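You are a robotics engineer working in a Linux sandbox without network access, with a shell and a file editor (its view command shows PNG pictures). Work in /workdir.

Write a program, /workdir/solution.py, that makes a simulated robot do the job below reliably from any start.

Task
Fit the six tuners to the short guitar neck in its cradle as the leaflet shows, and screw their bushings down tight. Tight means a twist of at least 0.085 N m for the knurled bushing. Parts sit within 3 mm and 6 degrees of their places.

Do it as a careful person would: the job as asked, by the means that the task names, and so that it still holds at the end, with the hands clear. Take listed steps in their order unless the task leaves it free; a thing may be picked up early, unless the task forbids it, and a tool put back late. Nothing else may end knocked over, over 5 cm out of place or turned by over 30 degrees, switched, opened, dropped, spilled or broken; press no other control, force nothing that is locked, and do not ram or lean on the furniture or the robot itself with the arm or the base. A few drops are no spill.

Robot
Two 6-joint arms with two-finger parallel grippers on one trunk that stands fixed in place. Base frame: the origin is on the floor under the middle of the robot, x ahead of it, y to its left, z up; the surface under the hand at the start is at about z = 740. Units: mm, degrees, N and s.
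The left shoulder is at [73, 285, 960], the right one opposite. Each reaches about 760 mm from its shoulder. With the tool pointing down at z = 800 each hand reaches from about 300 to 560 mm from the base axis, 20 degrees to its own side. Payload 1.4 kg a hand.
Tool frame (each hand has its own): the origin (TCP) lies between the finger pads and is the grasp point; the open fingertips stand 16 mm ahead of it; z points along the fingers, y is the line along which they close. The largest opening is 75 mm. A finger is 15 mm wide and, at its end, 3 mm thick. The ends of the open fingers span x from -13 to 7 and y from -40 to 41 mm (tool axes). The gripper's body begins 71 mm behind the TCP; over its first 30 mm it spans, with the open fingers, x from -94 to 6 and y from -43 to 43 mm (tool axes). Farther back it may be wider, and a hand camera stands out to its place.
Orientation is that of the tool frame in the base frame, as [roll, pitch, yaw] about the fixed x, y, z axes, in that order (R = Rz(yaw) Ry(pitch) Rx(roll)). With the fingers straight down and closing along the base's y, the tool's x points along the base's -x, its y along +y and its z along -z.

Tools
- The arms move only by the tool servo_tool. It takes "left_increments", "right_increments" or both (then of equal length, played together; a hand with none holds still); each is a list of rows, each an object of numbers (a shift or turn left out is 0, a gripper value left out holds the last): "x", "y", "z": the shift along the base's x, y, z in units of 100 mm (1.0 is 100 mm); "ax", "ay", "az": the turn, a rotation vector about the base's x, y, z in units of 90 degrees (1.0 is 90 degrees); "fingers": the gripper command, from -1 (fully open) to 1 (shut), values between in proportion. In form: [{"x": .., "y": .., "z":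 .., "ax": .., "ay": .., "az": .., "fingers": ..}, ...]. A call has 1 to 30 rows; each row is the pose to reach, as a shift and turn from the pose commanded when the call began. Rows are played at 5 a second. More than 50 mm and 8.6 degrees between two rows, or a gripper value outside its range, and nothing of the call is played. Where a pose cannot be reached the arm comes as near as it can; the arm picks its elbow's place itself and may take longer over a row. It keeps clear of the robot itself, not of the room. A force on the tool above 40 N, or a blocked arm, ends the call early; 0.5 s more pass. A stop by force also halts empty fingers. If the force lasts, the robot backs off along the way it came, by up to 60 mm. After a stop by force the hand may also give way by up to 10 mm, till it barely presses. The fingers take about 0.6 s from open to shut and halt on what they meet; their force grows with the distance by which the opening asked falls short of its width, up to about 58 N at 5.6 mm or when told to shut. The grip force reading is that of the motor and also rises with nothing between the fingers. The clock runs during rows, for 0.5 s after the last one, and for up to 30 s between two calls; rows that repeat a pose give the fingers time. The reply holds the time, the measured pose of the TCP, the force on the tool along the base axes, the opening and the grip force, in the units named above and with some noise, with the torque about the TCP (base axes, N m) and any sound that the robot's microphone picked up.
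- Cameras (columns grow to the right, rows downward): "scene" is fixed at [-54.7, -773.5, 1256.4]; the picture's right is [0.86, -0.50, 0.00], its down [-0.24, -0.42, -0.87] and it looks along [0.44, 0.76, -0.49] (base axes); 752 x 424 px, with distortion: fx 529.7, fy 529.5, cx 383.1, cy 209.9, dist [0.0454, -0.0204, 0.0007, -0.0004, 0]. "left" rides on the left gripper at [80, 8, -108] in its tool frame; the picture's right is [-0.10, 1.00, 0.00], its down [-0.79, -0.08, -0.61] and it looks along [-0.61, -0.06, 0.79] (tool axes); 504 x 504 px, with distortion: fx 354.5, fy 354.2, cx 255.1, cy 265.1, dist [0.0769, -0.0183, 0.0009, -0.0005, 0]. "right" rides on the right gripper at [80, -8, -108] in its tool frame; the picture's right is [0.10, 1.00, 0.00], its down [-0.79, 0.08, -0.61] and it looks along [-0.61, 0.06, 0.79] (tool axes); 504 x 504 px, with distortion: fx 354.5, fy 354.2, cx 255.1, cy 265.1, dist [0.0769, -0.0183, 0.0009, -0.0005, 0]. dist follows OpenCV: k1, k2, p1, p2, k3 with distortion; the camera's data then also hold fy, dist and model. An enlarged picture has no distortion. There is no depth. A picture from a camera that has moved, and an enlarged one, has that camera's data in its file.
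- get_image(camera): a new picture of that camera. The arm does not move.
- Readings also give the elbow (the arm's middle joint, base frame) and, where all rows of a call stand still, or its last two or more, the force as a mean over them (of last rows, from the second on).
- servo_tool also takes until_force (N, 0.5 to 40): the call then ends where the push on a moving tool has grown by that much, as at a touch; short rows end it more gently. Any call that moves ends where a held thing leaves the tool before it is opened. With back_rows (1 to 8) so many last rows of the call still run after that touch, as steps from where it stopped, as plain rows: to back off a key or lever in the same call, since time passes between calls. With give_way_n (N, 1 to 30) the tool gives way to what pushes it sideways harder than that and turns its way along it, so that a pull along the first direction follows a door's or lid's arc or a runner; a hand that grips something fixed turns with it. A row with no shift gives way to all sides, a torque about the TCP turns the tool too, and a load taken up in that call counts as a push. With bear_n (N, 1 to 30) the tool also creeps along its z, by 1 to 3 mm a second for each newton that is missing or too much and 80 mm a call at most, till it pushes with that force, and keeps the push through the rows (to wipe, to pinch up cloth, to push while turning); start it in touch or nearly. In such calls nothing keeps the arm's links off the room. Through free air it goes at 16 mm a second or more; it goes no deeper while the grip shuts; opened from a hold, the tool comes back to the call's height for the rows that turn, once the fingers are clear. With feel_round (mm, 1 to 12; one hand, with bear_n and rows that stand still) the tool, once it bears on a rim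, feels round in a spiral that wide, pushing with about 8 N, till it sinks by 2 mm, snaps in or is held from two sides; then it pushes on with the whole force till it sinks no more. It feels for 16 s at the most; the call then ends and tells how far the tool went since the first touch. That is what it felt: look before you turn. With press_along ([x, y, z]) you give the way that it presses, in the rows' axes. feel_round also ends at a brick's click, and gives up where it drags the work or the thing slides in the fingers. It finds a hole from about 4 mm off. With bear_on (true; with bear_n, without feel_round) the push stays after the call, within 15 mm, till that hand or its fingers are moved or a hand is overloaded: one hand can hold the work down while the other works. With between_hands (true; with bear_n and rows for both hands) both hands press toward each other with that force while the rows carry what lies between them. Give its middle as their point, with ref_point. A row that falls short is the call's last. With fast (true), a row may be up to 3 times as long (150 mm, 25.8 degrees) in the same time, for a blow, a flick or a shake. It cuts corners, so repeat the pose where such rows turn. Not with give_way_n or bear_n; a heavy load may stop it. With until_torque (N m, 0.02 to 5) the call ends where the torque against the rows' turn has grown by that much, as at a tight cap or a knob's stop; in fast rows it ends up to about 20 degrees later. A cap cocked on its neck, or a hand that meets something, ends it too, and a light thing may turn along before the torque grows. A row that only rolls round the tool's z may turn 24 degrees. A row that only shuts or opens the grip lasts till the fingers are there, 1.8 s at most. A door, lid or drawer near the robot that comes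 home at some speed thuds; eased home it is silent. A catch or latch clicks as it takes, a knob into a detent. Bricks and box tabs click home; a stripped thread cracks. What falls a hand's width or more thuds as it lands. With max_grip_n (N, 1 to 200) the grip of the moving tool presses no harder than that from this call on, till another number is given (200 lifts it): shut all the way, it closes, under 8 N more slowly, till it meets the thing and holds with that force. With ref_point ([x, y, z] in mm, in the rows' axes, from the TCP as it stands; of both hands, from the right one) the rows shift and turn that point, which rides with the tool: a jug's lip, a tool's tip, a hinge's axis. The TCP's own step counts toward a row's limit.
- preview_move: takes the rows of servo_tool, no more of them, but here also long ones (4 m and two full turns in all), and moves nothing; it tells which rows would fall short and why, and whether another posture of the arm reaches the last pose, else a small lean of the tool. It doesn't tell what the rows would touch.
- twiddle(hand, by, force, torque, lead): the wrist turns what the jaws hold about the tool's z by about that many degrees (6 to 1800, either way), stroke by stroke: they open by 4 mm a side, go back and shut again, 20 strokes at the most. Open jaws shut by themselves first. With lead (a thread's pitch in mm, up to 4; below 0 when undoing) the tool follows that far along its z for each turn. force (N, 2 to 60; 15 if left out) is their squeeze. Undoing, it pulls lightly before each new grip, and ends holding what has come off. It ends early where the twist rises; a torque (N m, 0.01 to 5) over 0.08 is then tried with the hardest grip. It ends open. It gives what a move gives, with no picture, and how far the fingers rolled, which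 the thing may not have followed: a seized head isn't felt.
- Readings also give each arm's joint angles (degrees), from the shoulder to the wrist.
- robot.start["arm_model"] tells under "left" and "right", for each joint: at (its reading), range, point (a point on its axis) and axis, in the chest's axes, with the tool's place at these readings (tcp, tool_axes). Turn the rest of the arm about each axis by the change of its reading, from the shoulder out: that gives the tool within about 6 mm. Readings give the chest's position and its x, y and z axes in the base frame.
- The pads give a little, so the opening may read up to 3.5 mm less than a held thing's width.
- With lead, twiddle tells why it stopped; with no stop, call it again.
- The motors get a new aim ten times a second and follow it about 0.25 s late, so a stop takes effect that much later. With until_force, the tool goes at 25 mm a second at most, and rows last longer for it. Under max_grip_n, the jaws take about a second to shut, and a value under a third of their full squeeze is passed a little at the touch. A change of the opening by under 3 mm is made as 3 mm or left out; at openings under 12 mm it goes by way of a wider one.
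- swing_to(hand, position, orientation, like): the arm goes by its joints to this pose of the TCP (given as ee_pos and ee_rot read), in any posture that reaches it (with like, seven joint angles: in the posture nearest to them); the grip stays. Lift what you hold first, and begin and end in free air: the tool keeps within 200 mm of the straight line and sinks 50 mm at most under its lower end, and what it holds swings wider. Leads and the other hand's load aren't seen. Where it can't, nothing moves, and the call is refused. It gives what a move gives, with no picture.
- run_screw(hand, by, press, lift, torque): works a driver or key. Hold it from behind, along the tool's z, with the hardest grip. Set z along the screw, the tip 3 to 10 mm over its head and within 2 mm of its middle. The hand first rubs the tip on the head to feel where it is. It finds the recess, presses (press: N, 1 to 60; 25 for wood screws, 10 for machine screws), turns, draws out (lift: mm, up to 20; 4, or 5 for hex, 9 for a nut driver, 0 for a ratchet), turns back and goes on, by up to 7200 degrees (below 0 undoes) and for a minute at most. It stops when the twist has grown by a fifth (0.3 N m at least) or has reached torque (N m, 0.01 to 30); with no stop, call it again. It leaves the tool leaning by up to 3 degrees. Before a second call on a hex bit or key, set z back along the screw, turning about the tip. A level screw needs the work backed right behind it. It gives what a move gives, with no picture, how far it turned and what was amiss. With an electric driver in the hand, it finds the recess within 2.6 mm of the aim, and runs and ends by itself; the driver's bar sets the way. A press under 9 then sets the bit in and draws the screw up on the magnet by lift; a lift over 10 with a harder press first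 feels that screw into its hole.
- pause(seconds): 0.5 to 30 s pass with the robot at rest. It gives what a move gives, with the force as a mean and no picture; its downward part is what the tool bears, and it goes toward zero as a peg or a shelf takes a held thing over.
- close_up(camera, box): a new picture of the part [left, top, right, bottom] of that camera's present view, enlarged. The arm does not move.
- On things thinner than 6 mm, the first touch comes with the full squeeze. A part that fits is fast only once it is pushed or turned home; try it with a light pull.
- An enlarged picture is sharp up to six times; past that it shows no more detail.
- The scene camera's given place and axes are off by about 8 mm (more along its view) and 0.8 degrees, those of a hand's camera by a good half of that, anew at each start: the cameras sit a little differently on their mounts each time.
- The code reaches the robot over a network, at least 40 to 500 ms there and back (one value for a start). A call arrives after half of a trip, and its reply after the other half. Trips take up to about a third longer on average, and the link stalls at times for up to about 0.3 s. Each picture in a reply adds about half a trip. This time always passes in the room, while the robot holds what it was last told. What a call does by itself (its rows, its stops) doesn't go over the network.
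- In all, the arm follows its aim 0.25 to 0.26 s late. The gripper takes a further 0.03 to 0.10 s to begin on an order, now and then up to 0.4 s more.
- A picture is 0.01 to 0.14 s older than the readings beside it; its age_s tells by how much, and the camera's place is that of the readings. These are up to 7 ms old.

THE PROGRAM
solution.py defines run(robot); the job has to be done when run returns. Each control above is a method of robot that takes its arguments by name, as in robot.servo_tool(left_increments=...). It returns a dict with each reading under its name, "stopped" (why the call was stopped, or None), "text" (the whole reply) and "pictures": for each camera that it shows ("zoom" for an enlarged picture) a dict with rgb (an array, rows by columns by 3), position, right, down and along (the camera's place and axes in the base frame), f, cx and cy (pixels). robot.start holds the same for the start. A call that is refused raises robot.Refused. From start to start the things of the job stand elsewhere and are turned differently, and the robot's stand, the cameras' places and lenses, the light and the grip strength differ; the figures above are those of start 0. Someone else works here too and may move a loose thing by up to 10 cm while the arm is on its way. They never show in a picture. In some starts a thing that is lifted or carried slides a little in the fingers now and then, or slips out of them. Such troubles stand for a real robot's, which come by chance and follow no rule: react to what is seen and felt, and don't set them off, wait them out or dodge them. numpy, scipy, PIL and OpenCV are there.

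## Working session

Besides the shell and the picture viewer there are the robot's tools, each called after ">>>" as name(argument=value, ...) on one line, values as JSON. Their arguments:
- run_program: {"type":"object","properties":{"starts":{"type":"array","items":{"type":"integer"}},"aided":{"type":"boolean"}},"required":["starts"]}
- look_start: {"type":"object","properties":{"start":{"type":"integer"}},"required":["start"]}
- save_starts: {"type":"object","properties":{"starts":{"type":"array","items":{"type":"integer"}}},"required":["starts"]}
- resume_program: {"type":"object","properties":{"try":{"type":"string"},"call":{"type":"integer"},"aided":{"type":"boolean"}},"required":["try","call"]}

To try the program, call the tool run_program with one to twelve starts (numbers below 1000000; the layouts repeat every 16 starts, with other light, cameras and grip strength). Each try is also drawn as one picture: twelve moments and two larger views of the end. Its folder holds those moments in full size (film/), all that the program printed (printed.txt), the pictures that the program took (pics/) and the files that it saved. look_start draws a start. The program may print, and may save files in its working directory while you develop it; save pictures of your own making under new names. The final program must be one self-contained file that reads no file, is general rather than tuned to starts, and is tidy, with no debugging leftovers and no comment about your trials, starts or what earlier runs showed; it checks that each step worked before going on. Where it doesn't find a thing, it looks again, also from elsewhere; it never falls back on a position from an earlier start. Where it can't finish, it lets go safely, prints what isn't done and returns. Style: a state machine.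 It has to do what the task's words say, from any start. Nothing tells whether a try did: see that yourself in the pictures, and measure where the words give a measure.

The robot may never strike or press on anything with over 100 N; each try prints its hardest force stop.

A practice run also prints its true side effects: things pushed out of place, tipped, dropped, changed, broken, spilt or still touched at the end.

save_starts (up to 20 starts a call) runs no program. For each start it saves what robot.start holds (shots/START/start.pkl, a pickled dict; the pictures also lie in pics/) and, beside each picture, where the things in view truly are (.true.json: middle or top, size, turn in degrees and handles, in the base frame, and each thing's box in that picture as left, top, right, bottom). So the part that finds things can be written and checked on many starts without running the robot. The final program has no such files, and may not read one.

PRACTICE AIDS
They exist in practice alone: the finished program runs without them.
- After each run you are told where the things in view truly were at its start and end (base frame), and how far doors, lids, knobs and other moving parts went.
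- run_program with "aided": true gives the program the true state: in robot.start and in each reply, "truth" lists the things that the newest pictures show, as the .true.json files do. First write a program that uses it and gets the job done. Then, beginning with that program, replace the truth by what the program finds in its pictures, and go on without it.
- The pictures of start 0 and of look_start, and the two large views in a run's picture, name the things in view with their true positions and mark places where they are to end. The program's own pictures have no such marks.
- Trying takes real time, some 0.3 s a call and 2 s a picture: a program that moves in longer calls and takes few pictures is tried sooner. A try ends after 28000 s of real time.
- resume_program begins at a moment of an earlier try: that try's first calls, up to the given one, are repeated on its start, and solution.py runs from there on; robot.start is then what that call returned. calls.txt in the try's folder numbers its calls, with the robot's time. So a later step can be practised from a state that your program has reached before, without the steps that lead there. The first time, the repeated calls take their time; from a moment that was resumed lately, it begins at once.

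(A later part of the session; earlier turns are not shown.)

```bash
cd /workdir; cat src/6_*.py src/7_*.py
```

```text
# ---------------------------------------------------------------- finding things

CELL = 4
CHART = np.stack(np.meshgrid(np.arange(100, 900, CELL), np.arange(-700, 700, CELL), indexing="ij"), -1)


def warmth(view):
    """How much warmer than grey each pixel is, with the camera's own colour cast taken out."""
    tint = [np.log((rgb[..., 0] + 8.0) / (rgb[..., 2] + 8.0)) for rgb in (view.rgb, view.arm.lens["rgb"])]
    return tint[0] - np.percentile(tint[1], 40)


def blue(view):
    return warmth(view) < -0.22


def wooden(view):
    return warmth(view) > 0.25


def rosewood(view):
    red, green, blue_ = np.moveaxis(np.log(cv2.blur(view.rgb, (3, 3)) + 8.0), -1, 0)
    return red + blue_ - 2 * green > 0.1


def pale(view):
    return (view.image[..., 2] > 1.1 * np.median(view.image[..., 2][view.open()])) & (warmth(view) < 0.35)


def chart(views, z, feature):
    """A level plane from above: 1 where the views show the feature, -1 where they don't, 0 where unseen."""
    total, count = np.zeros((2, *CHART.shape[:2]), np.float32)
    for view in views:
        pixels = view.project(np.dstack([CHART, np.full(CHART.shape[:2], z)])).astype(np.float32)
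        layers = np.dstack([np.ones(view.rgb.shape[:2]), feature(view)]) * view.open()[..., None]
        seen, found = np.moveaxis(cv2.remap(np.float32(layers), pixels, None, cv2.INTER_LINEAR), -1, 0)
        total, count = total + 2 * found - seen, count + seen
    return total / np.maximum(count, 1)


def match(views, z, patches):
    """The level pose at which patches, given as (feature, weight, low corner, high corner), suit the views best."""
    reach = int(max(length(box(low, high)).max() for _, _, low, high in patches) / CELL) + 1
    charts = {feature: chart(views, z, feature) for feature, *_ in patches}
    best = (-np.inf, None)
    for yaw in range(0, 360, 3):
        score = 0
        for feature, plane in charts.items():
            kernel = np.zeros((2 * reach + 1, 2 * reach + 1), np.float32)
            for _, weight, low, high in [patch for patch in patches if patch[0] is feature]:
                corners = box(low, high)[[0, 1, 3, 2]] @ about(Z, yaw)[:2, :2].T / CELL + reach
                cv2.fillConvexPoly(kernel, np.int32(16 * corners[:, ::-1]), weight, shift=4)
            score = score + cv2.filter2D(plane, -1, kernel, borderType=cv2.BORDER_CONSTANT)
        if score.max() > best[0]:
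            best = score.max(), pose([*CHART.reshape(-1, 2)[score.argmax()], z], about(Z, yaw))
    return best[1]


CRADLE_PATCHES = [(blue, -1, (-56, -76), (56, 76)), (blue, 2, (-41, -62), (41, 62)),
                  (wooden, -0.2, (-40, -125), (40, -75)), (wooden, 0.5, (-40, 70), (40, 125))]


def find_cradle(view, spread):
    rough = match([view], BLOCK_TOP - 4, CRADLE_PATCHES)
    rough = search(CRADLE, spin(raised(rough, 4), range(-6, 7, 2)), [view], grid(12, 1.5), 1.5)[0]
    return fit(CRADLE, rough, [view], spread, (6, 4, 3, 2, 1.5, 1, 1, 0.5, 0.5))


NECK_PATCHES = [(rosewood, -0.5, (-45, 0), (45, 530)), (rosewood, 1, (-22, 84), (22, 512)),
                (wooden, -1, (-50, -92), (50, 60)), (wooden, 1, (-36, -76), (36, 70))]
BOARD_PATCHES = [(wooden, -1, (-145, -80), (145, 80)), (wooden, 1, (-125, -60), (125, 60))]
LEAFLET_PATCHES = [(pale, -1, (-30, -240), (20, 240)), (pale, 1, (0, -210), (30, 210))]
LEVEL = (10, 10, 0.2, 0.05, 0.05, 3)


def find_large(shape, patches, z, views):
    """Finds the neck, the board or the leaflet."""
    rough = search(shape, spin(match(views, z, patches), np.arange(-2, 2.1, 0.5)), views, grid(10, 2), 2.5)[0]
    return fit(shape, rough, views, LEVEL, (6, 4, 4, 3, 3, 2))


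def spots(view, least):
    """Pixels at which something small differs from all that lies round it, the palest first."""
    scale = view.scale(view.at_height(view.centre, TABLE))
    image = cv2.resize(view.image, None, fx=1 / scale, fy=1 / scale, interpolation=cv2.INTER_AREA)
    free = cv2.resize(np.float32(view.open(1.5)), image.shape[1::-1])
    rows, columns = free.shape
    padded = np.pad(image, ((21, 21), (21, 21), (0, 0)), constant_values=99)
    ring = [padded[i:i + rows, j:j + columns] for i, j in np.int32(lathe((20, 0), sides=32)[:, :2] + 21.5)]
    novelty = np.partition([length(image - other) for other in ring], 1, axis=0)[1]
    strength = cv2.GaussianBlur(np.minimum(novelty, 3) * free, (0, 0), 4)
    peaks = np.argwhere((strength > least) & (strength == cv2.dilate(strength, np.ones((13, 13)))))
    peaks = sorted(peaks, key=lambda peak: -(strength * image[..., 2])[tuple(peak)])
    return [(peak[::-1] + 0.5) * scale - 0.5 for peak in peaks]


TILTS = np.array([about(about(Z, yaw) @ X, lean) for lean in (11, 22) for yaw in range(0, 360, 30)])


def anchored(kind, points, rotations):
    return pose(points, rotations) @ pose(-kind.anchor)


def resting(kind, rotations, level):
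    """Heights of the anchor, where the part lies on a level with the given rotations."""
    return level + ((kind.anchor - kind.shape.corners) @ rotations[:, 2].T).max(0)


def best_fit(shape, poses, view, reach, spread=(4, 4, 4, 5, 5, 5), tries=3):
    """The best fit that starts from one of the poses, shifted across the view."""
    starts = search(shape, poses, [view], grid(reach, 1, view.camera[:3, :2].T), 0.9)[:tries]
    return max([fit(shape, T, [view], spread, (2, 1.5, 1, 0.7, 0.5)) for T in starts], key=lambda found: found.support)


def identify(kind, view, pixel, level):
    """The pose in which a part of this kind best explains the spot at a pixel."""
    fits = []
    for rotations in kind.rests:
        points = np.array([view.at_height(pixel, z) for z in resting(kind, rotations, level)])
        fits.append(best_fit(kind.shape, anchored(kind, points, rotations), view, 7))
        T = fits[0].pose
        if len(fits) == 1 and 0.3 < fits[0].support < kind.proof + 0.1:
            fits.append(best_fit(kind.shape, anchored(kind, apply(T, kind.anchor), TILTS @ T[:3, :3]), view, 4))
        if fits[-1].support > kind.proof + 0.1:
            break
    return max(fits, key=lambda found: found.support)


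def sight_cradle(arm, cradle, first):
    """What a new picture of the block tells for calibration."""
    if first:
        view = arm.look()
        found = find_cradle(view, (15, 15, 15, 6, 6, 6))
    else:
        view = arm.look(cradle.position, 190)
        rough = search(CRADLE, [cradle.pose], [view], grid(21, 1.5), 1.5)[0]
        found = fit(CRADLE, rough, [view], (10, 10, 10, 4, 4, 4), (4, 3, 2, 1, 1, 0.5, 0.5))
    return [sighting(view, found, True)] if found.support > 0.4 else []


def sight_fingers(arm):
    view = arm.look(arm.tool()[:3, 3], max(arm.width + 40, 70))
    view.screens, shape = [], gripper(arm.width)
    rough = search(shape, [view.tool], [view], grid(9, 0.75, view.camera[:3, :2].T), 0.75)[0]
    found = fit(shape, rough, [view], (6, 6, 6, 1, 1, 1), (3, 2, 1, 1, 0.5, 0.5))
    return [sighting(view, found, False)] if found.support > 0.3 else []
# ---------------------------------------------------------------- what is where

class Part(Thing):
    """A tuner or a bushing; place is its index in PLACES once it is fitted."""

    def __init__(self, kind, T):
        super().__init__(kind.shape, T)
        self.kind, self.place, self.tight, self.mishaps = kind, None, False, 0

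    @property
    def anchor(self):
        return apply(self.pose, self.kind.anchor)

    @property
    def middle(self):
        return apply(self.pose, (self.shape.corners.min(0) + self.shape.corners.max(0)) / 2)


class Scene:
    """What the cameras have shown so far."""

    def __init__(self):
        self.trunk, self.bounds = Thing(TRUNK, np.eye(4)), Thing(UNSEEN, np.eye(4))
        self.cradle = self.neck = self.board = self.leaflet = None
        self.parts, self.dismissed = [], []
        self.seen = np.zeros(CHART.shape[:2], bool)

    def things(self, *but):
        known = [self.trunk, self.cradle, self.neck, self.board, self.leaflet, *self.parts]
        return [thing for thing in known if thing is not None and thing not in but]

    def relief(self, *but):
        return Relief([self.bounds, *self.things(*but)])

    def loose(self, kind=None):
        return [part for part in self.parts if part.place is None and kind in (None, part.kind)]

    def fitted(self, kind):
        return {part.place: part for part in self.parts if part.place is not None and part.kind is kind}

    def missing(self, kind):
        return len(PLACES) - len(self.loose(kind)) - len(self.fitted(kind))

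    def pocket(self, place):
        """The pose of a tuner in its pocket."""
        return self.cradle.pose @ pose(PLACES[place] - POCKET_DEPTH * Z, about(Z, bearing(PLACES[place] * X)))

    def neck_error(self):
        """The shift and turn by which the neck lies off its seat."""
        return gap(NECK_SEAT, inv(self.cradle.pose) @ self.neck.pose)

    def onto(self, view, *subjects):
        """The view of the subjects, past everything else."""
        return view.past(self.things(self.board, *subjects))

    def level(self, view, pixel):
        """The height of what a part lies on that shows at a pixel."""
        levels = np.arange(BLOCK_TOP + 40, TABLE - 0.1, -0.2)
        points = view.at_height(np.tile(pixel, (len(levels), 1)), levels[:, None] + 7)
        ground = Relief(self.things(self.trunk, self.leaflet, *self.parts)).under(points[:, None] + grid(4, 4)).min(1)
        return levels[np.argmax(ground >= levels - 0.1)]

    def track(self, thing, view, spread, reach=0, least=0.35):
        """Follows a thing to where the view shows it; tells whether it does."""
        view = self.onto(view, thing)
        found = (best_fit(thing.shape, [thing.pose], view, reach, spread) if reach
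                 else fit(thing.shape, thing.pose, [view], spread, (4, 3, 2, 1, 0.7, 0.5)))
        if found.support > least:
            thing.pose = found.pose
        return found.support > least

    def in_sight(self, thing, view):
        """How many of a thing's edge samples lie in plain view."""
        return len(self.onto(view, thing).edges(thing.shape, thing.pose)[0])

    def examine(self, arm, point, level):
        """Enlarges a spot, and notes the part that it turns out to be."""
        view = self.onto(arm.look(point, 100))
        for kind in (BUSHINGS, TUNERS):
            found = identify(kind, view, view.project(point), level)
            if found.support > kind.proof:
                part = Part(kind, found.pose)
                self.parts = [other for other in self.parts if length(other.anchor - part.anchor) > 11] + [part]
                return
        self.dismissed.append(point)

    def take_stock(self, arm, keen=False):
        """Brings the loose parts up to date with what the arm's camera shows; if keen, also on cradle and neck."""
        view = arm.look()
        for part in self.loose():
            if self.onto(view, part).shows(part.middle + grid(14, 7), 0).mean() > 0.9 or self.in_sight(part, view) > 100:
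                if not self.track(part, view, (4, 4, 2, 0.3, 0.3, 2), 13, part.kind.proof - 0.15):
                    self.parts.remove(part)
        for pixel in spots(self.onto(view, self.cradle, self.neck) if keen else self.onto(view), 1.3 if keen else 1.5):
            level = self.level(view, pixel)
            point = view.at_height(pixel, level + 7)
            doubts = sum(length(point - other) < 9 for other in self.dismissed)
            if self.within(point) and doubts < 2 and view.past(self.parts).shows(point[None], 2)[0]:
                self.examine(arm, point, level)
        shown = chart([view.past(self.things(self.board, *self.parts))], TABLE + 7, lambda _: np.ones(view.size)) > 0.9
        near = length(CHART - view.eye[:2]) < 1.1 * (view.eye[2] - TABLE)
        self.seen |= near & (cv2.erode(np.uint8(shown), disc(2)) > 0)
        return view

    def within(self, points):
        local = (points[..., :2] - self.cradle.position[:2]) @ self.cradle.pose[:2, :2]
        return ((local > WORK_AREA[0]) & (local < WORK_AREA[1])).all(-1)

    def unseen(self, focus):
        """The middle of the patch that is most worth looking at near a focus, or None if all is seen."""
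        ground = self.relief().under(CHART, 10) < TABLE + 20
        share = cv2.GaussianBlur(np.float32(ground & self.within(CHART) & ~self.seen), (0, 0), 40 / CELL)
        worth = np.where((share > 0.2) & ground & ~self.seen, share * np.exp(-length(CHART - focus[:2]) / 130), 0)
        if worth.max() > 0:
            point = CHART.reshape(-1, 2)[worth.argmax()]
            self.seen |= length(CHART - point) < 40
            return np.r_[point, TABLE]

    def sight(self, part, arm):
        """Measures a loose part from close by; tells whether it is there."""
        view = self.onto(arm.look(part.middle, 1.2 * np.ptp(part.shape.corners, axis=0).max() + 30), part)
        pixel = view.project(part.anchor)
        fits = [best_fit(part.shape, [part.pose], view, 5)]
        if fits[0].support < part.kind.proof + 0.1:
            fits.append(identify(part.kind, view, pixel, self.level(view, pixel)))
        found = max(fits, key=lambda found: found.support)
        if found.support > part.kind.proof - 0.1:
            part.pose = found.pose
        return found.support > part.kind.proof - 0.1

    # ---- the large things

    def find_large_things(self, views):
        views = [view.past([self.trunk, self.cradle]) for view in views]
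        if self.neck is None:
            fits = [find_large(NECK, NECK_PATCHES, z, views) for z in (TABLE + HEAD_THICKNESS, BLOCK_TOP + NECK_SEAT[2, 3])]
            found = max(fits, key=lambda found: found.support)
            found = max(found, fit(NECK, found.pose, views, (9, 9, 9, 2, 5, 2), (9, 6, 4, 3, 2)), key=lambda found: found.support)
            self.neck = Thing(NECK, found.pose) if found.support > 0.45 else None
        if self.board is None:
            found = find_large(BOARD, BOARD_PATCHES, TABLE + BOARD_THICKNESS, views)
            T = max(spin(found.pose, (0, 180)), key=lambda T: support(PEGS, T, views, grid(2, 0.5), 0.7).max())
            self.board = Thing(BOARD, T) if found.support > 0.45 else None
        if self.leaflet is None:
            found = find_large(LEAFLET, LEAFLET_PATCHES, TABLE, views)
            if found.support > 0.4:
                self.leaflet, self.bounds = Thing(LEAFLET, found.pose), Thing(NEIGHBOURS, self.cradle.pose)

    def track_large_things(self, view):
        """Follows the board and the loose neck; forgets them where they are no longer to be seen."""
        for name in ("board", "neck"):
            thing = getattr(self, name)
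            if thing and (thing is self.board or not self.neck_over_block()) and self.in_sight(thing, view) > 40:
                if not self.track(thing, view, (3, 3, 0.3, 0.05, 0.05, 0.3), least=0.3):
                    setattr(self, name, None)

    def track_neck(self, view):
        """Follows the neck while it is carried, and may have turned in the fingers."""
        if self.track(self.neck, view, (4, 4, 4, 1.5, 3, 1.5), least=0.6):
            return True
        middle = pose([0, NECK_MIDDLE, 0])
        tips = pose(rotation=turn(grid((8, 10), (2, 5), (X, Y))))
        view = self.onto(view, self.neck)
        rough = search(NECK, self.neck.pose @ middle @ tips @ inv(middle), [view], grid(16, 2), 2)[:3]
        found = max([fit(NECK, T, [view], (6, 6, 6, 2, 4, 2), (5, 4, 3, 2, 1, 0.7, 0.5)) for T in rough],
                    key=lambda found: found.support)
        if found.support > 0.45:
            self.neck.pose = found.pose
        return found.support > 0.45

    def local(self, thing, view):
        """The move that takes the cradle or the neck from where it is noted to where this view shows it."""
        found = fit(thing.shape, thing.pose, [self.onto(view, thing)], (3, 3, 2, 0.3, 0.3, 0.5), (3, 2, 1, 0.7, 0.5))
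        if found.support < 0.35:
            raise Trouble("the cradle or the neck is not where it was")
        return found.pose @ inv(thing.pose)

    def neck_over_block(self):
        return self.neck is not None and length(self.neck_error()[:2]) < 70

    def neck_is_seated(self):
        error = self.neck_error()
        return length(error[:2]) < 2.5 and abs(error[2]) < 1.8 and length(error[3:]) < 2

    def check_cradle(self, view):
        return True

    # ---- fitted parts

    def goals(self, kind, place):
        """The poses at which a held part is let go into its place."""
        if kind is TUNERS:
            return raised(self.pocket(place), 1.5)[None]
        return spin(self.neck.pose @ pose(PLACES[place] + 7 * Z), range(0, 360, 15))

    def post_top(self, place, view):
        tuner = self.fitted(TUNERS)[place]
        move = self.local(self.neck, view)
        T = move @ self.neck.pose @ pose(PLACES[place] - (NECK_SEAT[2, 3] + POCKET_DEPTH) * Z)
        found = fit(POST, T, [self.onto(view, tuner)], (0.5, 0.5, 0.05, 0.01, 0.01, 0.01), (1, 0.7, 0.5, 0.4))
        return apply(found.pose if found.support > 0.4 else T, POST_TOP * Z)

    def check_tuner(self, part, view):
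        """Tells whether a tuner sits in its pocket; if not, it counts as loose or as lost."""
        move = self.local(self.neck if self.neck_over_block() else self.cradle, view)
        pocket = self.pocket(part.place)
        part.pose = move @ pocket
        seen = self.track(part, view, (2, 2, 1, 3, 3, 3), 3, 0.4)
        error = gap(move @ pocket, part.pose)
        part.pose = inv(move) @ part.pose
        if seen and length(error[:3]) < 1.8 and length(error[3:]) < 6.5:
            return True
        part.place = None
        if not seen:
            self.parts.remove(part)
        return False

    def check_bushing(self, part, view):
        """How high a bushing's head stands over the headstock; None if it isn't on its post, and then it counts as lost."""
        move = self.local(self.neck, view)
        down = move @ self.neck.pose @ pose(PLACES[part.place] - STEM * Z)
        view = self.onto(view, part, self.fitted(TUNERS).get(part.place))
        rough = search(BUSHING, [down], [view], grid((1, 1, 8), 0.5, (X, Y, Z)) + 7 * Z)[0]
        found = fit(BUSHING, rough, [view], (0.5, 0.5, 2, 1, 1, 1), (1, 0.7, 0.5, 0.4))
        if found.support < 0.55:
            self.parts.remove(part)
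            return None
        part.pose = found.pose
        return found.pose[2, 3] - down[2, 3]
```

```bash
cd /workdir; cat src/8_*.py; cat dev/harness.py dev/build.py solution.py
```

```text
# ---------------------------------------------------------------- choosing grasps

HOVER = 55
RELAY = 7

Choice = namedtuple("Choice", "cost thing arm grip tool")


def backed(tools, distance):
    """Tool poses drawn back the way they come: as nearly upward as the flats of the fingers allow."""
    closing = tools[..., :3, 1]
    return shifted(tools, distance * unit(Z - closing * closing[..., 2:]))


def reach_cost(arm, tools):
    """What it costs to bring the joints to each tool pose; infinite where they can't get there."""
    cost = np.full(tools.shape[:-2], np.inf)
    likely = (tools[..., 2, 2] < -0.45) & (np.abs(tools[..., 2, 1]) < 0.6)
    likely[likely] = (np.abs(inverse(arm.side, tools[likely]) - (JOINT_HIGH + JOINT_LOW) / 2)
                      < (JOINT_HIGH - JOINT_LOW) / 2).all(-1)
    if likely.any():
        margin = np.minimum(arm.margin(tools[likely]), arm.margin(raised(tools[likely], HOVER)))
        elbow = arm.joints(tools[likely])[:, 2]
        cost[likely] = np.where(margin > 1, np.maximum(8 - margin, 0) / 4 + np.maximum(55 - elbow, 0) / 10, np.inf)
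    return cost


def room_cost(arm, tools, grip_, relief, thinning=1):
    """What it costs to have the hand this close to other things; infinite where it would touch them."""
    body = hand_skin(grip_.width + 1, grip_.opening)[::thinning]
    least, ample = [arm.room(relief, tools, body, margin) for margin in (2, 5)]
    least = np.minimum(least, relief.room(backed(tools, 20), body[::3], 2))
    return np.where(least > 1.5, np.clip(3 - ample, 0, 6) / 2, np.inf)


def effort(arm, tools, grip_, relief):
    cost = reach_cost(arm, tools)
    reached = np.isfinite(cost)
    if reached.any():
        cost[reached] += room_cost(arm, tools[reached], grip_, relief, 11)
    return cost


def cheapest(arm, tools, costs, grip_, relief):
    """The cost and index of the best of many tool poses."""
    costs = np.array(costs, float)
    costs[np.isfinite(costs)] += reach_cost(arm, tools[np.isfinite(costs)])
    tools, flat = tools.reshape(-1, 4, 4), costs.ravel()
    order = np.argsort(flat)[:np.isfinite(flat).sum()]
    best = (np.inf, 0)
    for first in range(0, len(order), 100):
        batch = order[first:first + 100]
        if flat[batch[0]] >= best[0]:
            break
        total = flat[batch] + room_cost(arm, tools[batch], grip_, relief) + arm.journey(tools[batch]) / 4
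        best = min(best, (total.min(), batch[total.argmin()]))
    return best[0], np.unravel_index(best[1], costs.shape)


def clearings(scene, arms, count=5):
    """Free places on the table, spread out, at which a part can be laid down."""
    relief = scene.relief()
    room = cv2.distanceTransform(np.uint8(relief.widened(0) < TABLE + 1), cv2.DIST_L2, 5)
    points = apply(scene.cradle.pose, grid((400, 400), 10) + (TABLE - BLOCK_TOP) * Z)
    room = room[tuple(relief.cells(points).T)]
    distance = np.min([np.abs(length((points - ARM_BASE[arm.side])[:, :2]) - 400) for arm in arms], 0)
    merit = np.minimum(room, 110) - np.maximum(distance - 60, 0) / 2
    merit[(room < 45) | (points[:, 0] < scene.cradle.position[0] - 120)] = -np.inf
    chosen = []
    while len(chosen) < count and merit.max() > -np.inf:
        chosen.append(points[merit.argmax()])
        merit[length(points - chosen[-1]) < 110] = -np.inf
    return np.reshape(chosen, (-1, 3))


class Route:
    """The cheapest ways to get a part to one of its goals, laying it down and taking it anew where need be."""

    def __init__(self, kind, goals, scene, arms, relays):
        self.kind, self.goals, self.scene = kind, goals, scene
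        self.options = [(arm, grip_) for arm in arms for grip_ in kind.grips]
        relief = scene.relief()
        direct = [self.fitting(arm, grip_, relief) for arm, grip_ in self.options]
        self.onward, self.stages, self.values = direct, np.zeros((0, 4, 4)), np.zeros(0)
        if relays:
            self.add_stages(clearings(scene, arms), direct, relief)

    def fitting(self, arm, grip_, relief):
        costs = np.full(len(grip_.tools), np.inf)
        tools = grip_.tools[grip_.fitting]
        if len(tools):
            lean = angle(tools[:, :3, 2], -Z)
            costs[grip_.fitting] = 1.5 * effort(arm, self.goals[:, None] @ tools, grip_, relief).min(0) + lean / 15
        return costs

    def add_stages(self, places, direct, relief):
        rest, tip, surcharge = np.transpose(self.kind.laydowns)
        rotations = (about(Z, np.arange(0, 360, 30)) @ about(Y, rest + tip)[:, None]).reshape(-1, 3, 3)
        points = places[:, None] * [1, 1, 0] + np.outer(resting(self.kind, rotations, TABLE), Z)
        points = points + rotations @ (self.kind.anchor - self.kind.shape.corners.mean(0)) * [1, 1, 0]
        stages = anchored(self.kind, points, rotations).reshape(len(places), len(rest), -1, 4, 4)
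        costs = [effort(arm, stages[..., None, :, :] @ grip_.tools, grip_, relief) for arm, grip_ in self.options]
        settled = [np.flatnonzero((rest == way) & (tip == 0))[0] for way in rest]
        for _ in range(3):
            values = np.min([(cost + grip_.costs + onward).min(-1)
                             for cost, (_, grip_), onward in zip(costs, self.options, self.onward)], 0)
            values = values[:, settled] + surcharge[:, None] + RELAY
            self.onward = [np.minimum(ending, (cost + values[..., None]).min((0, 1, 2), initial=np.inf))
                           for cost, ending in zip(costs, direct)]
        self.stages, self.values = stages.reshape(-1, 4, 4), values.ravel()

    def pick(self, part, like=None):
        """The best way to take a part, keeping to an earlier choice as far as that is still good."""
        turns, surcharge = self.kind.likenesses
        poses = anchored(self.kind, part.anchor, part.pose[:3, :3] @ turns)
        relief, choices = self.scene.relief(part), []
        for (arm, grip_), onward in zip(self.options, self.onward):
            tools = poses[:, None] @ grip_.tools
            costs = surcharge[:, None] + grip_.costs + onward
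            if like is not None:
                likeness = (tools[..., :3, :3] * like.tool[:3, :3]).sum((-1, -2))
                costs = costs + 3 * ((likeness < 2.96) | (arm is not like.arm) | (grip_ is not like.grip))
            cost, index = cheapest(arm, tools, costs, grip_, relief)
            choices.append(Choice(cost + 2 * part.mishaps, part, arm, grip_, tools[index]))
        return min(choices, key=lambda choice: choice.cost)

    def destination(self, hold):
        """Where to take the held part: the index of a goal or None, and its pose there."""
        grasp = inv(hold.offset)
        fits = hold.grip.fitting.any() and angle(grasp[:3, 2], -Z) < 32
        poses = np.vstack([self.goals, self.stages])
        costs = np.r_[np.full(len(self.goals), 0 if fits else np.inf), self.values]
        cost, (index,) = cheapest(hold.arm, poses @ grasp, costs, hold.grip, self.scene.relief(hold.thing))
        if cost == np.inf:
            raise Trouble(f"the {self.kind.name} can't be brought on as it lies in the fingers")
        return (index if index < len(self.goals) else None), poses[index]


def neck_choice(arm, scene, goal):
    """The best way to take the neck for laying it down at a goal."""
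    costs = NECK_GRIP.costs + effort(arm, goal @ NECK_GRIP.tools, NECK_GRIP, scene.relief(scene.neck))
    tools = scene.neck.pose @ NECK_GRIP.tools
    cost, index = cheapest(arm, tools, costs, NECK_GRIP, scene.relief(scene.neck))
    return Choice(cost, scene.neck, arm, NECK_GRIP, tools[index])


def strokes(arms, foot, relief):
    """The arm and the tool poses, in clockwise order, for the longest screwing stroke about a point."""
    best = (-np.inf, None, None)
    for arm in arms:
        yaws = bearing(foot - ARM_BASE[arm.side]) + np.arange(130, -131, -5)
        for lean in (0, 5, 10, 15, 20, 25):
            corner = pose(rotation=hand(0, lean)) @ pose([-lean / 6, 0, -TIP])
            tools = pose(foot, about(Z, yaws)) @ corner
            usable = (arm.margin(tools) > 4) & (arm.joints(tools)[:, 2] > 42)
            usable &= arm.room(relief, tools, hand_skin(14, 25), 2) > 0.5
            runs = np.split(np.arange(len(yaws)), np.flatnonzero(np.diff(usable)) + 1)
            run = max(runs, key=lambda run: usable[run].sum())
            merit = 5 * usable[run].sum() - 2 * lean - 3 * np.maximum(60 - arm.joints(tools[run])[:, 2], 0).max()
            if usable[run].sum() > 12 and merit > best[0]:
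                best = merit, arm, tools[run]
    if best[1] is None:
        raise Trouble("neither arm can turn a bushing at its post")
    return best[1:]
"""runs the built program with logging; STOP=callable(job,state) ends early; resumes from pickles"""
from dv import *
import traceback,io,glob,builtins
LOG=None; VIEWS=[]; SPY=None
def log(*a):
    LOG.write(' '.join(str(x) for x in a)+'\n'); LOG.flush()
def short(t): return '%s%s y%d t%d'%(t['name'].split()[-1][:4],[int(c) for c in t['centre']],t.get('yaw',0),t.get('tilt',0))
def near(p,n=1):
    T=[t for t in SPY.truth if 'centre' in t and any(k in t['name'] for k in('sealed','knurled','guitar neck'))]
    return ' '.join(short(t) for t in sorted(T,key=lambda t:length(np.subtract(t['centre'],p)))[:n])
def P(T): return '%s t%.1f b%.0f'%(T[:3,3].round(1),tilt(T),bearing(T[:3,0]))
def wrap(cls,name,after=None,before=None):
    f=getattr(cls,name)
    def g(*a,**k):
        b=before(*a,**k) if before else None
        r=f(*a,**k)
        if after: after(r,b,*a,**k)
        return r
    setattr(cls,name,g)
NAMES={id(getattr(F,n)):n for n in 'TUNER BUSHING CRADLE NECK BOARD POST LEAFLET'.split()}
class Pick(pickle.Pickler):
    def persistent_id(s,o):
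        if isinstance(o,Spy): return 'robot'
        return GLOBALS.get(id(o))
class Unpick(pickle.Unpickler):
    def persistent_load(s,k): return SPY if k=='robot' else eval(k,vars(F))
GLOBALS={id(eval(k,vars(F))):k for k in [n for n,v in vars(F).items() if isinstance(v,(Shape,Kind,Grip))]+['%s.grips[%d]'%(k,i) for k in('TUNERS','BUSHINGS') for i in range(len(getattr(F,k).grips))]}
def install():
    F.print=lambda *a:(log('PRINT',*a),builtins.print(*a))
    import dv; dv.print=log
    def looked(v,b,arm,point=None,size=None):
        v.n=len(VIEWS); v.rec=dict(pack(v),call=SPY.n,truth=[t for t in SPY.truth if 'centre' in t],point=point,size=size,fits=[]); v.rec.pop('png'); v.rec['pic']=SPY.npic; VIEWS.append(v.rec)
        cv2.imwrite('v%04d.jpg'%v.n,v.rgb[...,::-1],[cv2.IMWRITE_JPEG_QUALITY,95])
    wrap(Arm,'look',looked)
    def fitted(r,b,shape,T,views,*a,**k):
        for v in views: v.rec['fits'].append((NAMES.get(id(shape)),r.pose,r.support,[(GLOBALS.get(id(t.shape)),t.pose.copy()) for t in v.screens[1:]]))
    wrap(F,'fit',fitted)
    last=lambda:'v%d '%(len(VIEWS)-1)+' '.join('%s%.2f'%(k[0],max(f[2] for f in VIEWS[-1]['fits'] if f[0]==k)) for k in dict.fromkeys(f[0] for f in VIEWS[-1]['fits']) if k)
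    wrap(Scene,'examine',lambda r,b,s,arm,p,lv:log('  examine',p.round(),last(),'->',(s.parts[-1].kind.name+' '+P(s.parts[-1].pose)+' | '+near(s.parts[-1].middle)) if len(s.dismissed)==b else 'nothing'),lambda s,*a:len(s.dismissed))
    wrap(Scene,'take_stock',lambda r,b,s,arm,*a:log('  stock v%d'%r.n,arm.side,'parts',len(s.parts),'dropped',[p.middle.round() for p in b if p not in s.parts]),lambda s,*a:list(s.parts))
    wrap(Scene,'sight',lambda r,b,s,p,arm:log('  sight',r,last(),P(p.pose),'moved',gap(b,p.pose)[:3].round(1),'|',near(p.middle)),lambda s,p,arm:p.pose)
    wrap(Scene,'track',lambda r,b,s,t,v,*a,**k:(not r or v.rec['size']) and log('  track',NAMES[id(t.shape)],r,last(),P(t.pose),'moved',gap(b,t.pose).round(1)),lambda s,t,*a,**k:t.pose)
    wrap(Scene,'local',lambda r,b,s,t,v:log('    local',last(),gap(t.pose,r@t.pose).round(1)))
    wrap(Scene,'check_tuner',lambda r,b,s,p,v:log('  check_tuner',r,gap(s.pocket(b),p.pose).round(1),'|',near(p.middle)),lambda s,p,v:p.place)
    wrap(Scene,'check_bushing',lambda r,b,s,p,v:log('  check_bushing',r if r is None else round(r,2),last(),P(p.pose),'|',near(p.middle)))
    wrap(Scene,'find_large_things',lambda r,b,s,v:log('  large',[t and P(t.pose) for t in(s.neck,s.board,s.leaflet)]))
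    wrap(Job,'study_hold',lambda r,b,j,v,*a:log('  hold',last(),'w%.1f'%j.hold.arm.width,'offset',j.hold.offset[:3,3].round(1),'change',gap(b,j.hold.offset).round(1),'at',P(j.hold.thing.pose),'|',near(j.hold.thing.middle)),lambda j,*a:j.hold.offset)
    wrap(Job,'sink',lambda r,b,j,m,d:log('  sink',d,r,'lag',gap(raised(m,-d)@inv(j.hold.offset),j.hold.arm.tool())[:3].round(1),'F',j.hold.arm.force,'before %.1f'%b),lambda j,*a:j.hold.arm.force[2])
    wrap(Job,'take',lambda r,b,j,c,*a:log('  took w%.1f'%c.arm.width,SPY.stamp()),lambda j,c,*a:log('  take cost %.1f'%c.cost,c.arm.side,'w',c.grip.width,P(c.tool),'q',c.arm.joints(c.tool).round()))
    wrap(Route,'destination',lambda r,b,s,h:log('  destination',r[0],P(r[1]),'q',h.arm.joints(r[1]@inv(h.offset)).round()))
    wrap(Arm,'grip',lambda r,b,a,o,**k:VERBOSE and log('    grip',o,'w%.1f'%a.width,'err',gap(a.goal,a.tool())[:3].round(1),'F',a.force))
    wrap(Arm,'follow',lambda r,b,a,p,*x,**k:k.get('free',True) or log('    turn',r,'q6 %.0f lag %.2f'%(a.q[5],(a.aim-a.q)[5]),'err',gap(a.goal,a.tool())[:3].round(1),'F',a.force,'M',a.torque))
    wrap(F,'strokes',lambda r,b,*a:log('  strokes',r[0].side,len(r[1])*5,'lean %.0f'%(180-tilt(r[1][0])),'q3min %.0f'%r[0].joints(r[1])[:,2].min()))
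VERBOSE=True
def main(robot,stop=None,resume=None,hook=None):
    global LOG,SPY
    LOG=open('log.txt','w'); SPY=Spy(robot); install(); state=State.CALIBRATE
    if resume:
        job,name=Unpick(open(resume,'rb')).load(); state=State[name]; SPY.n=int(resume.split('_')[-1][:-4])
    else: job=Job(SPY)
    os.makedirs('states',exist_ok=True)
    class Stop(Exception): pass
    for st in State:
        def before(j,*a,st=st):
            if st is not State.DECIDE:
                log('==',st.name,SPY.stamp()); Pick(open('states/%s_%d.pkl'%(st.name,SPY.n),'wb')).dump((j,st.name))
                if stop and stop(j,st): raise Stop
        wrap(Job,st.value,None,before)
    if hook: state=hook(job,state) or state
    try: job.run(state)
    except Stop: pass
    except Exception: log(traceback.format_exc()); builtins.print(traceback.format_exc()[-700:])
    log('END',SPY.stamp()); builtins.print(SPY.stamp()); pickle.dump(VIEWS,open('views.pkl','wb'))
import glob
def build():
    text=''.join(open(f).read().rstrip('\n')+'\n\n\n' for f in sorted(glob.glob('/workdir/src/*.py'))).rstrip('\n')+'\n'
    open('/workdir/build/final.py','w').write(text); return text
if __name__=='__main__': print(len(build().split('\n')),'lines')
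import sys
sys.path.insert(0,'/workdir/dev')
from harness import *
def run(robot): main(robot,stop=lambda j,s:s in(State.RECOVER,State.LAY_NECK))
```

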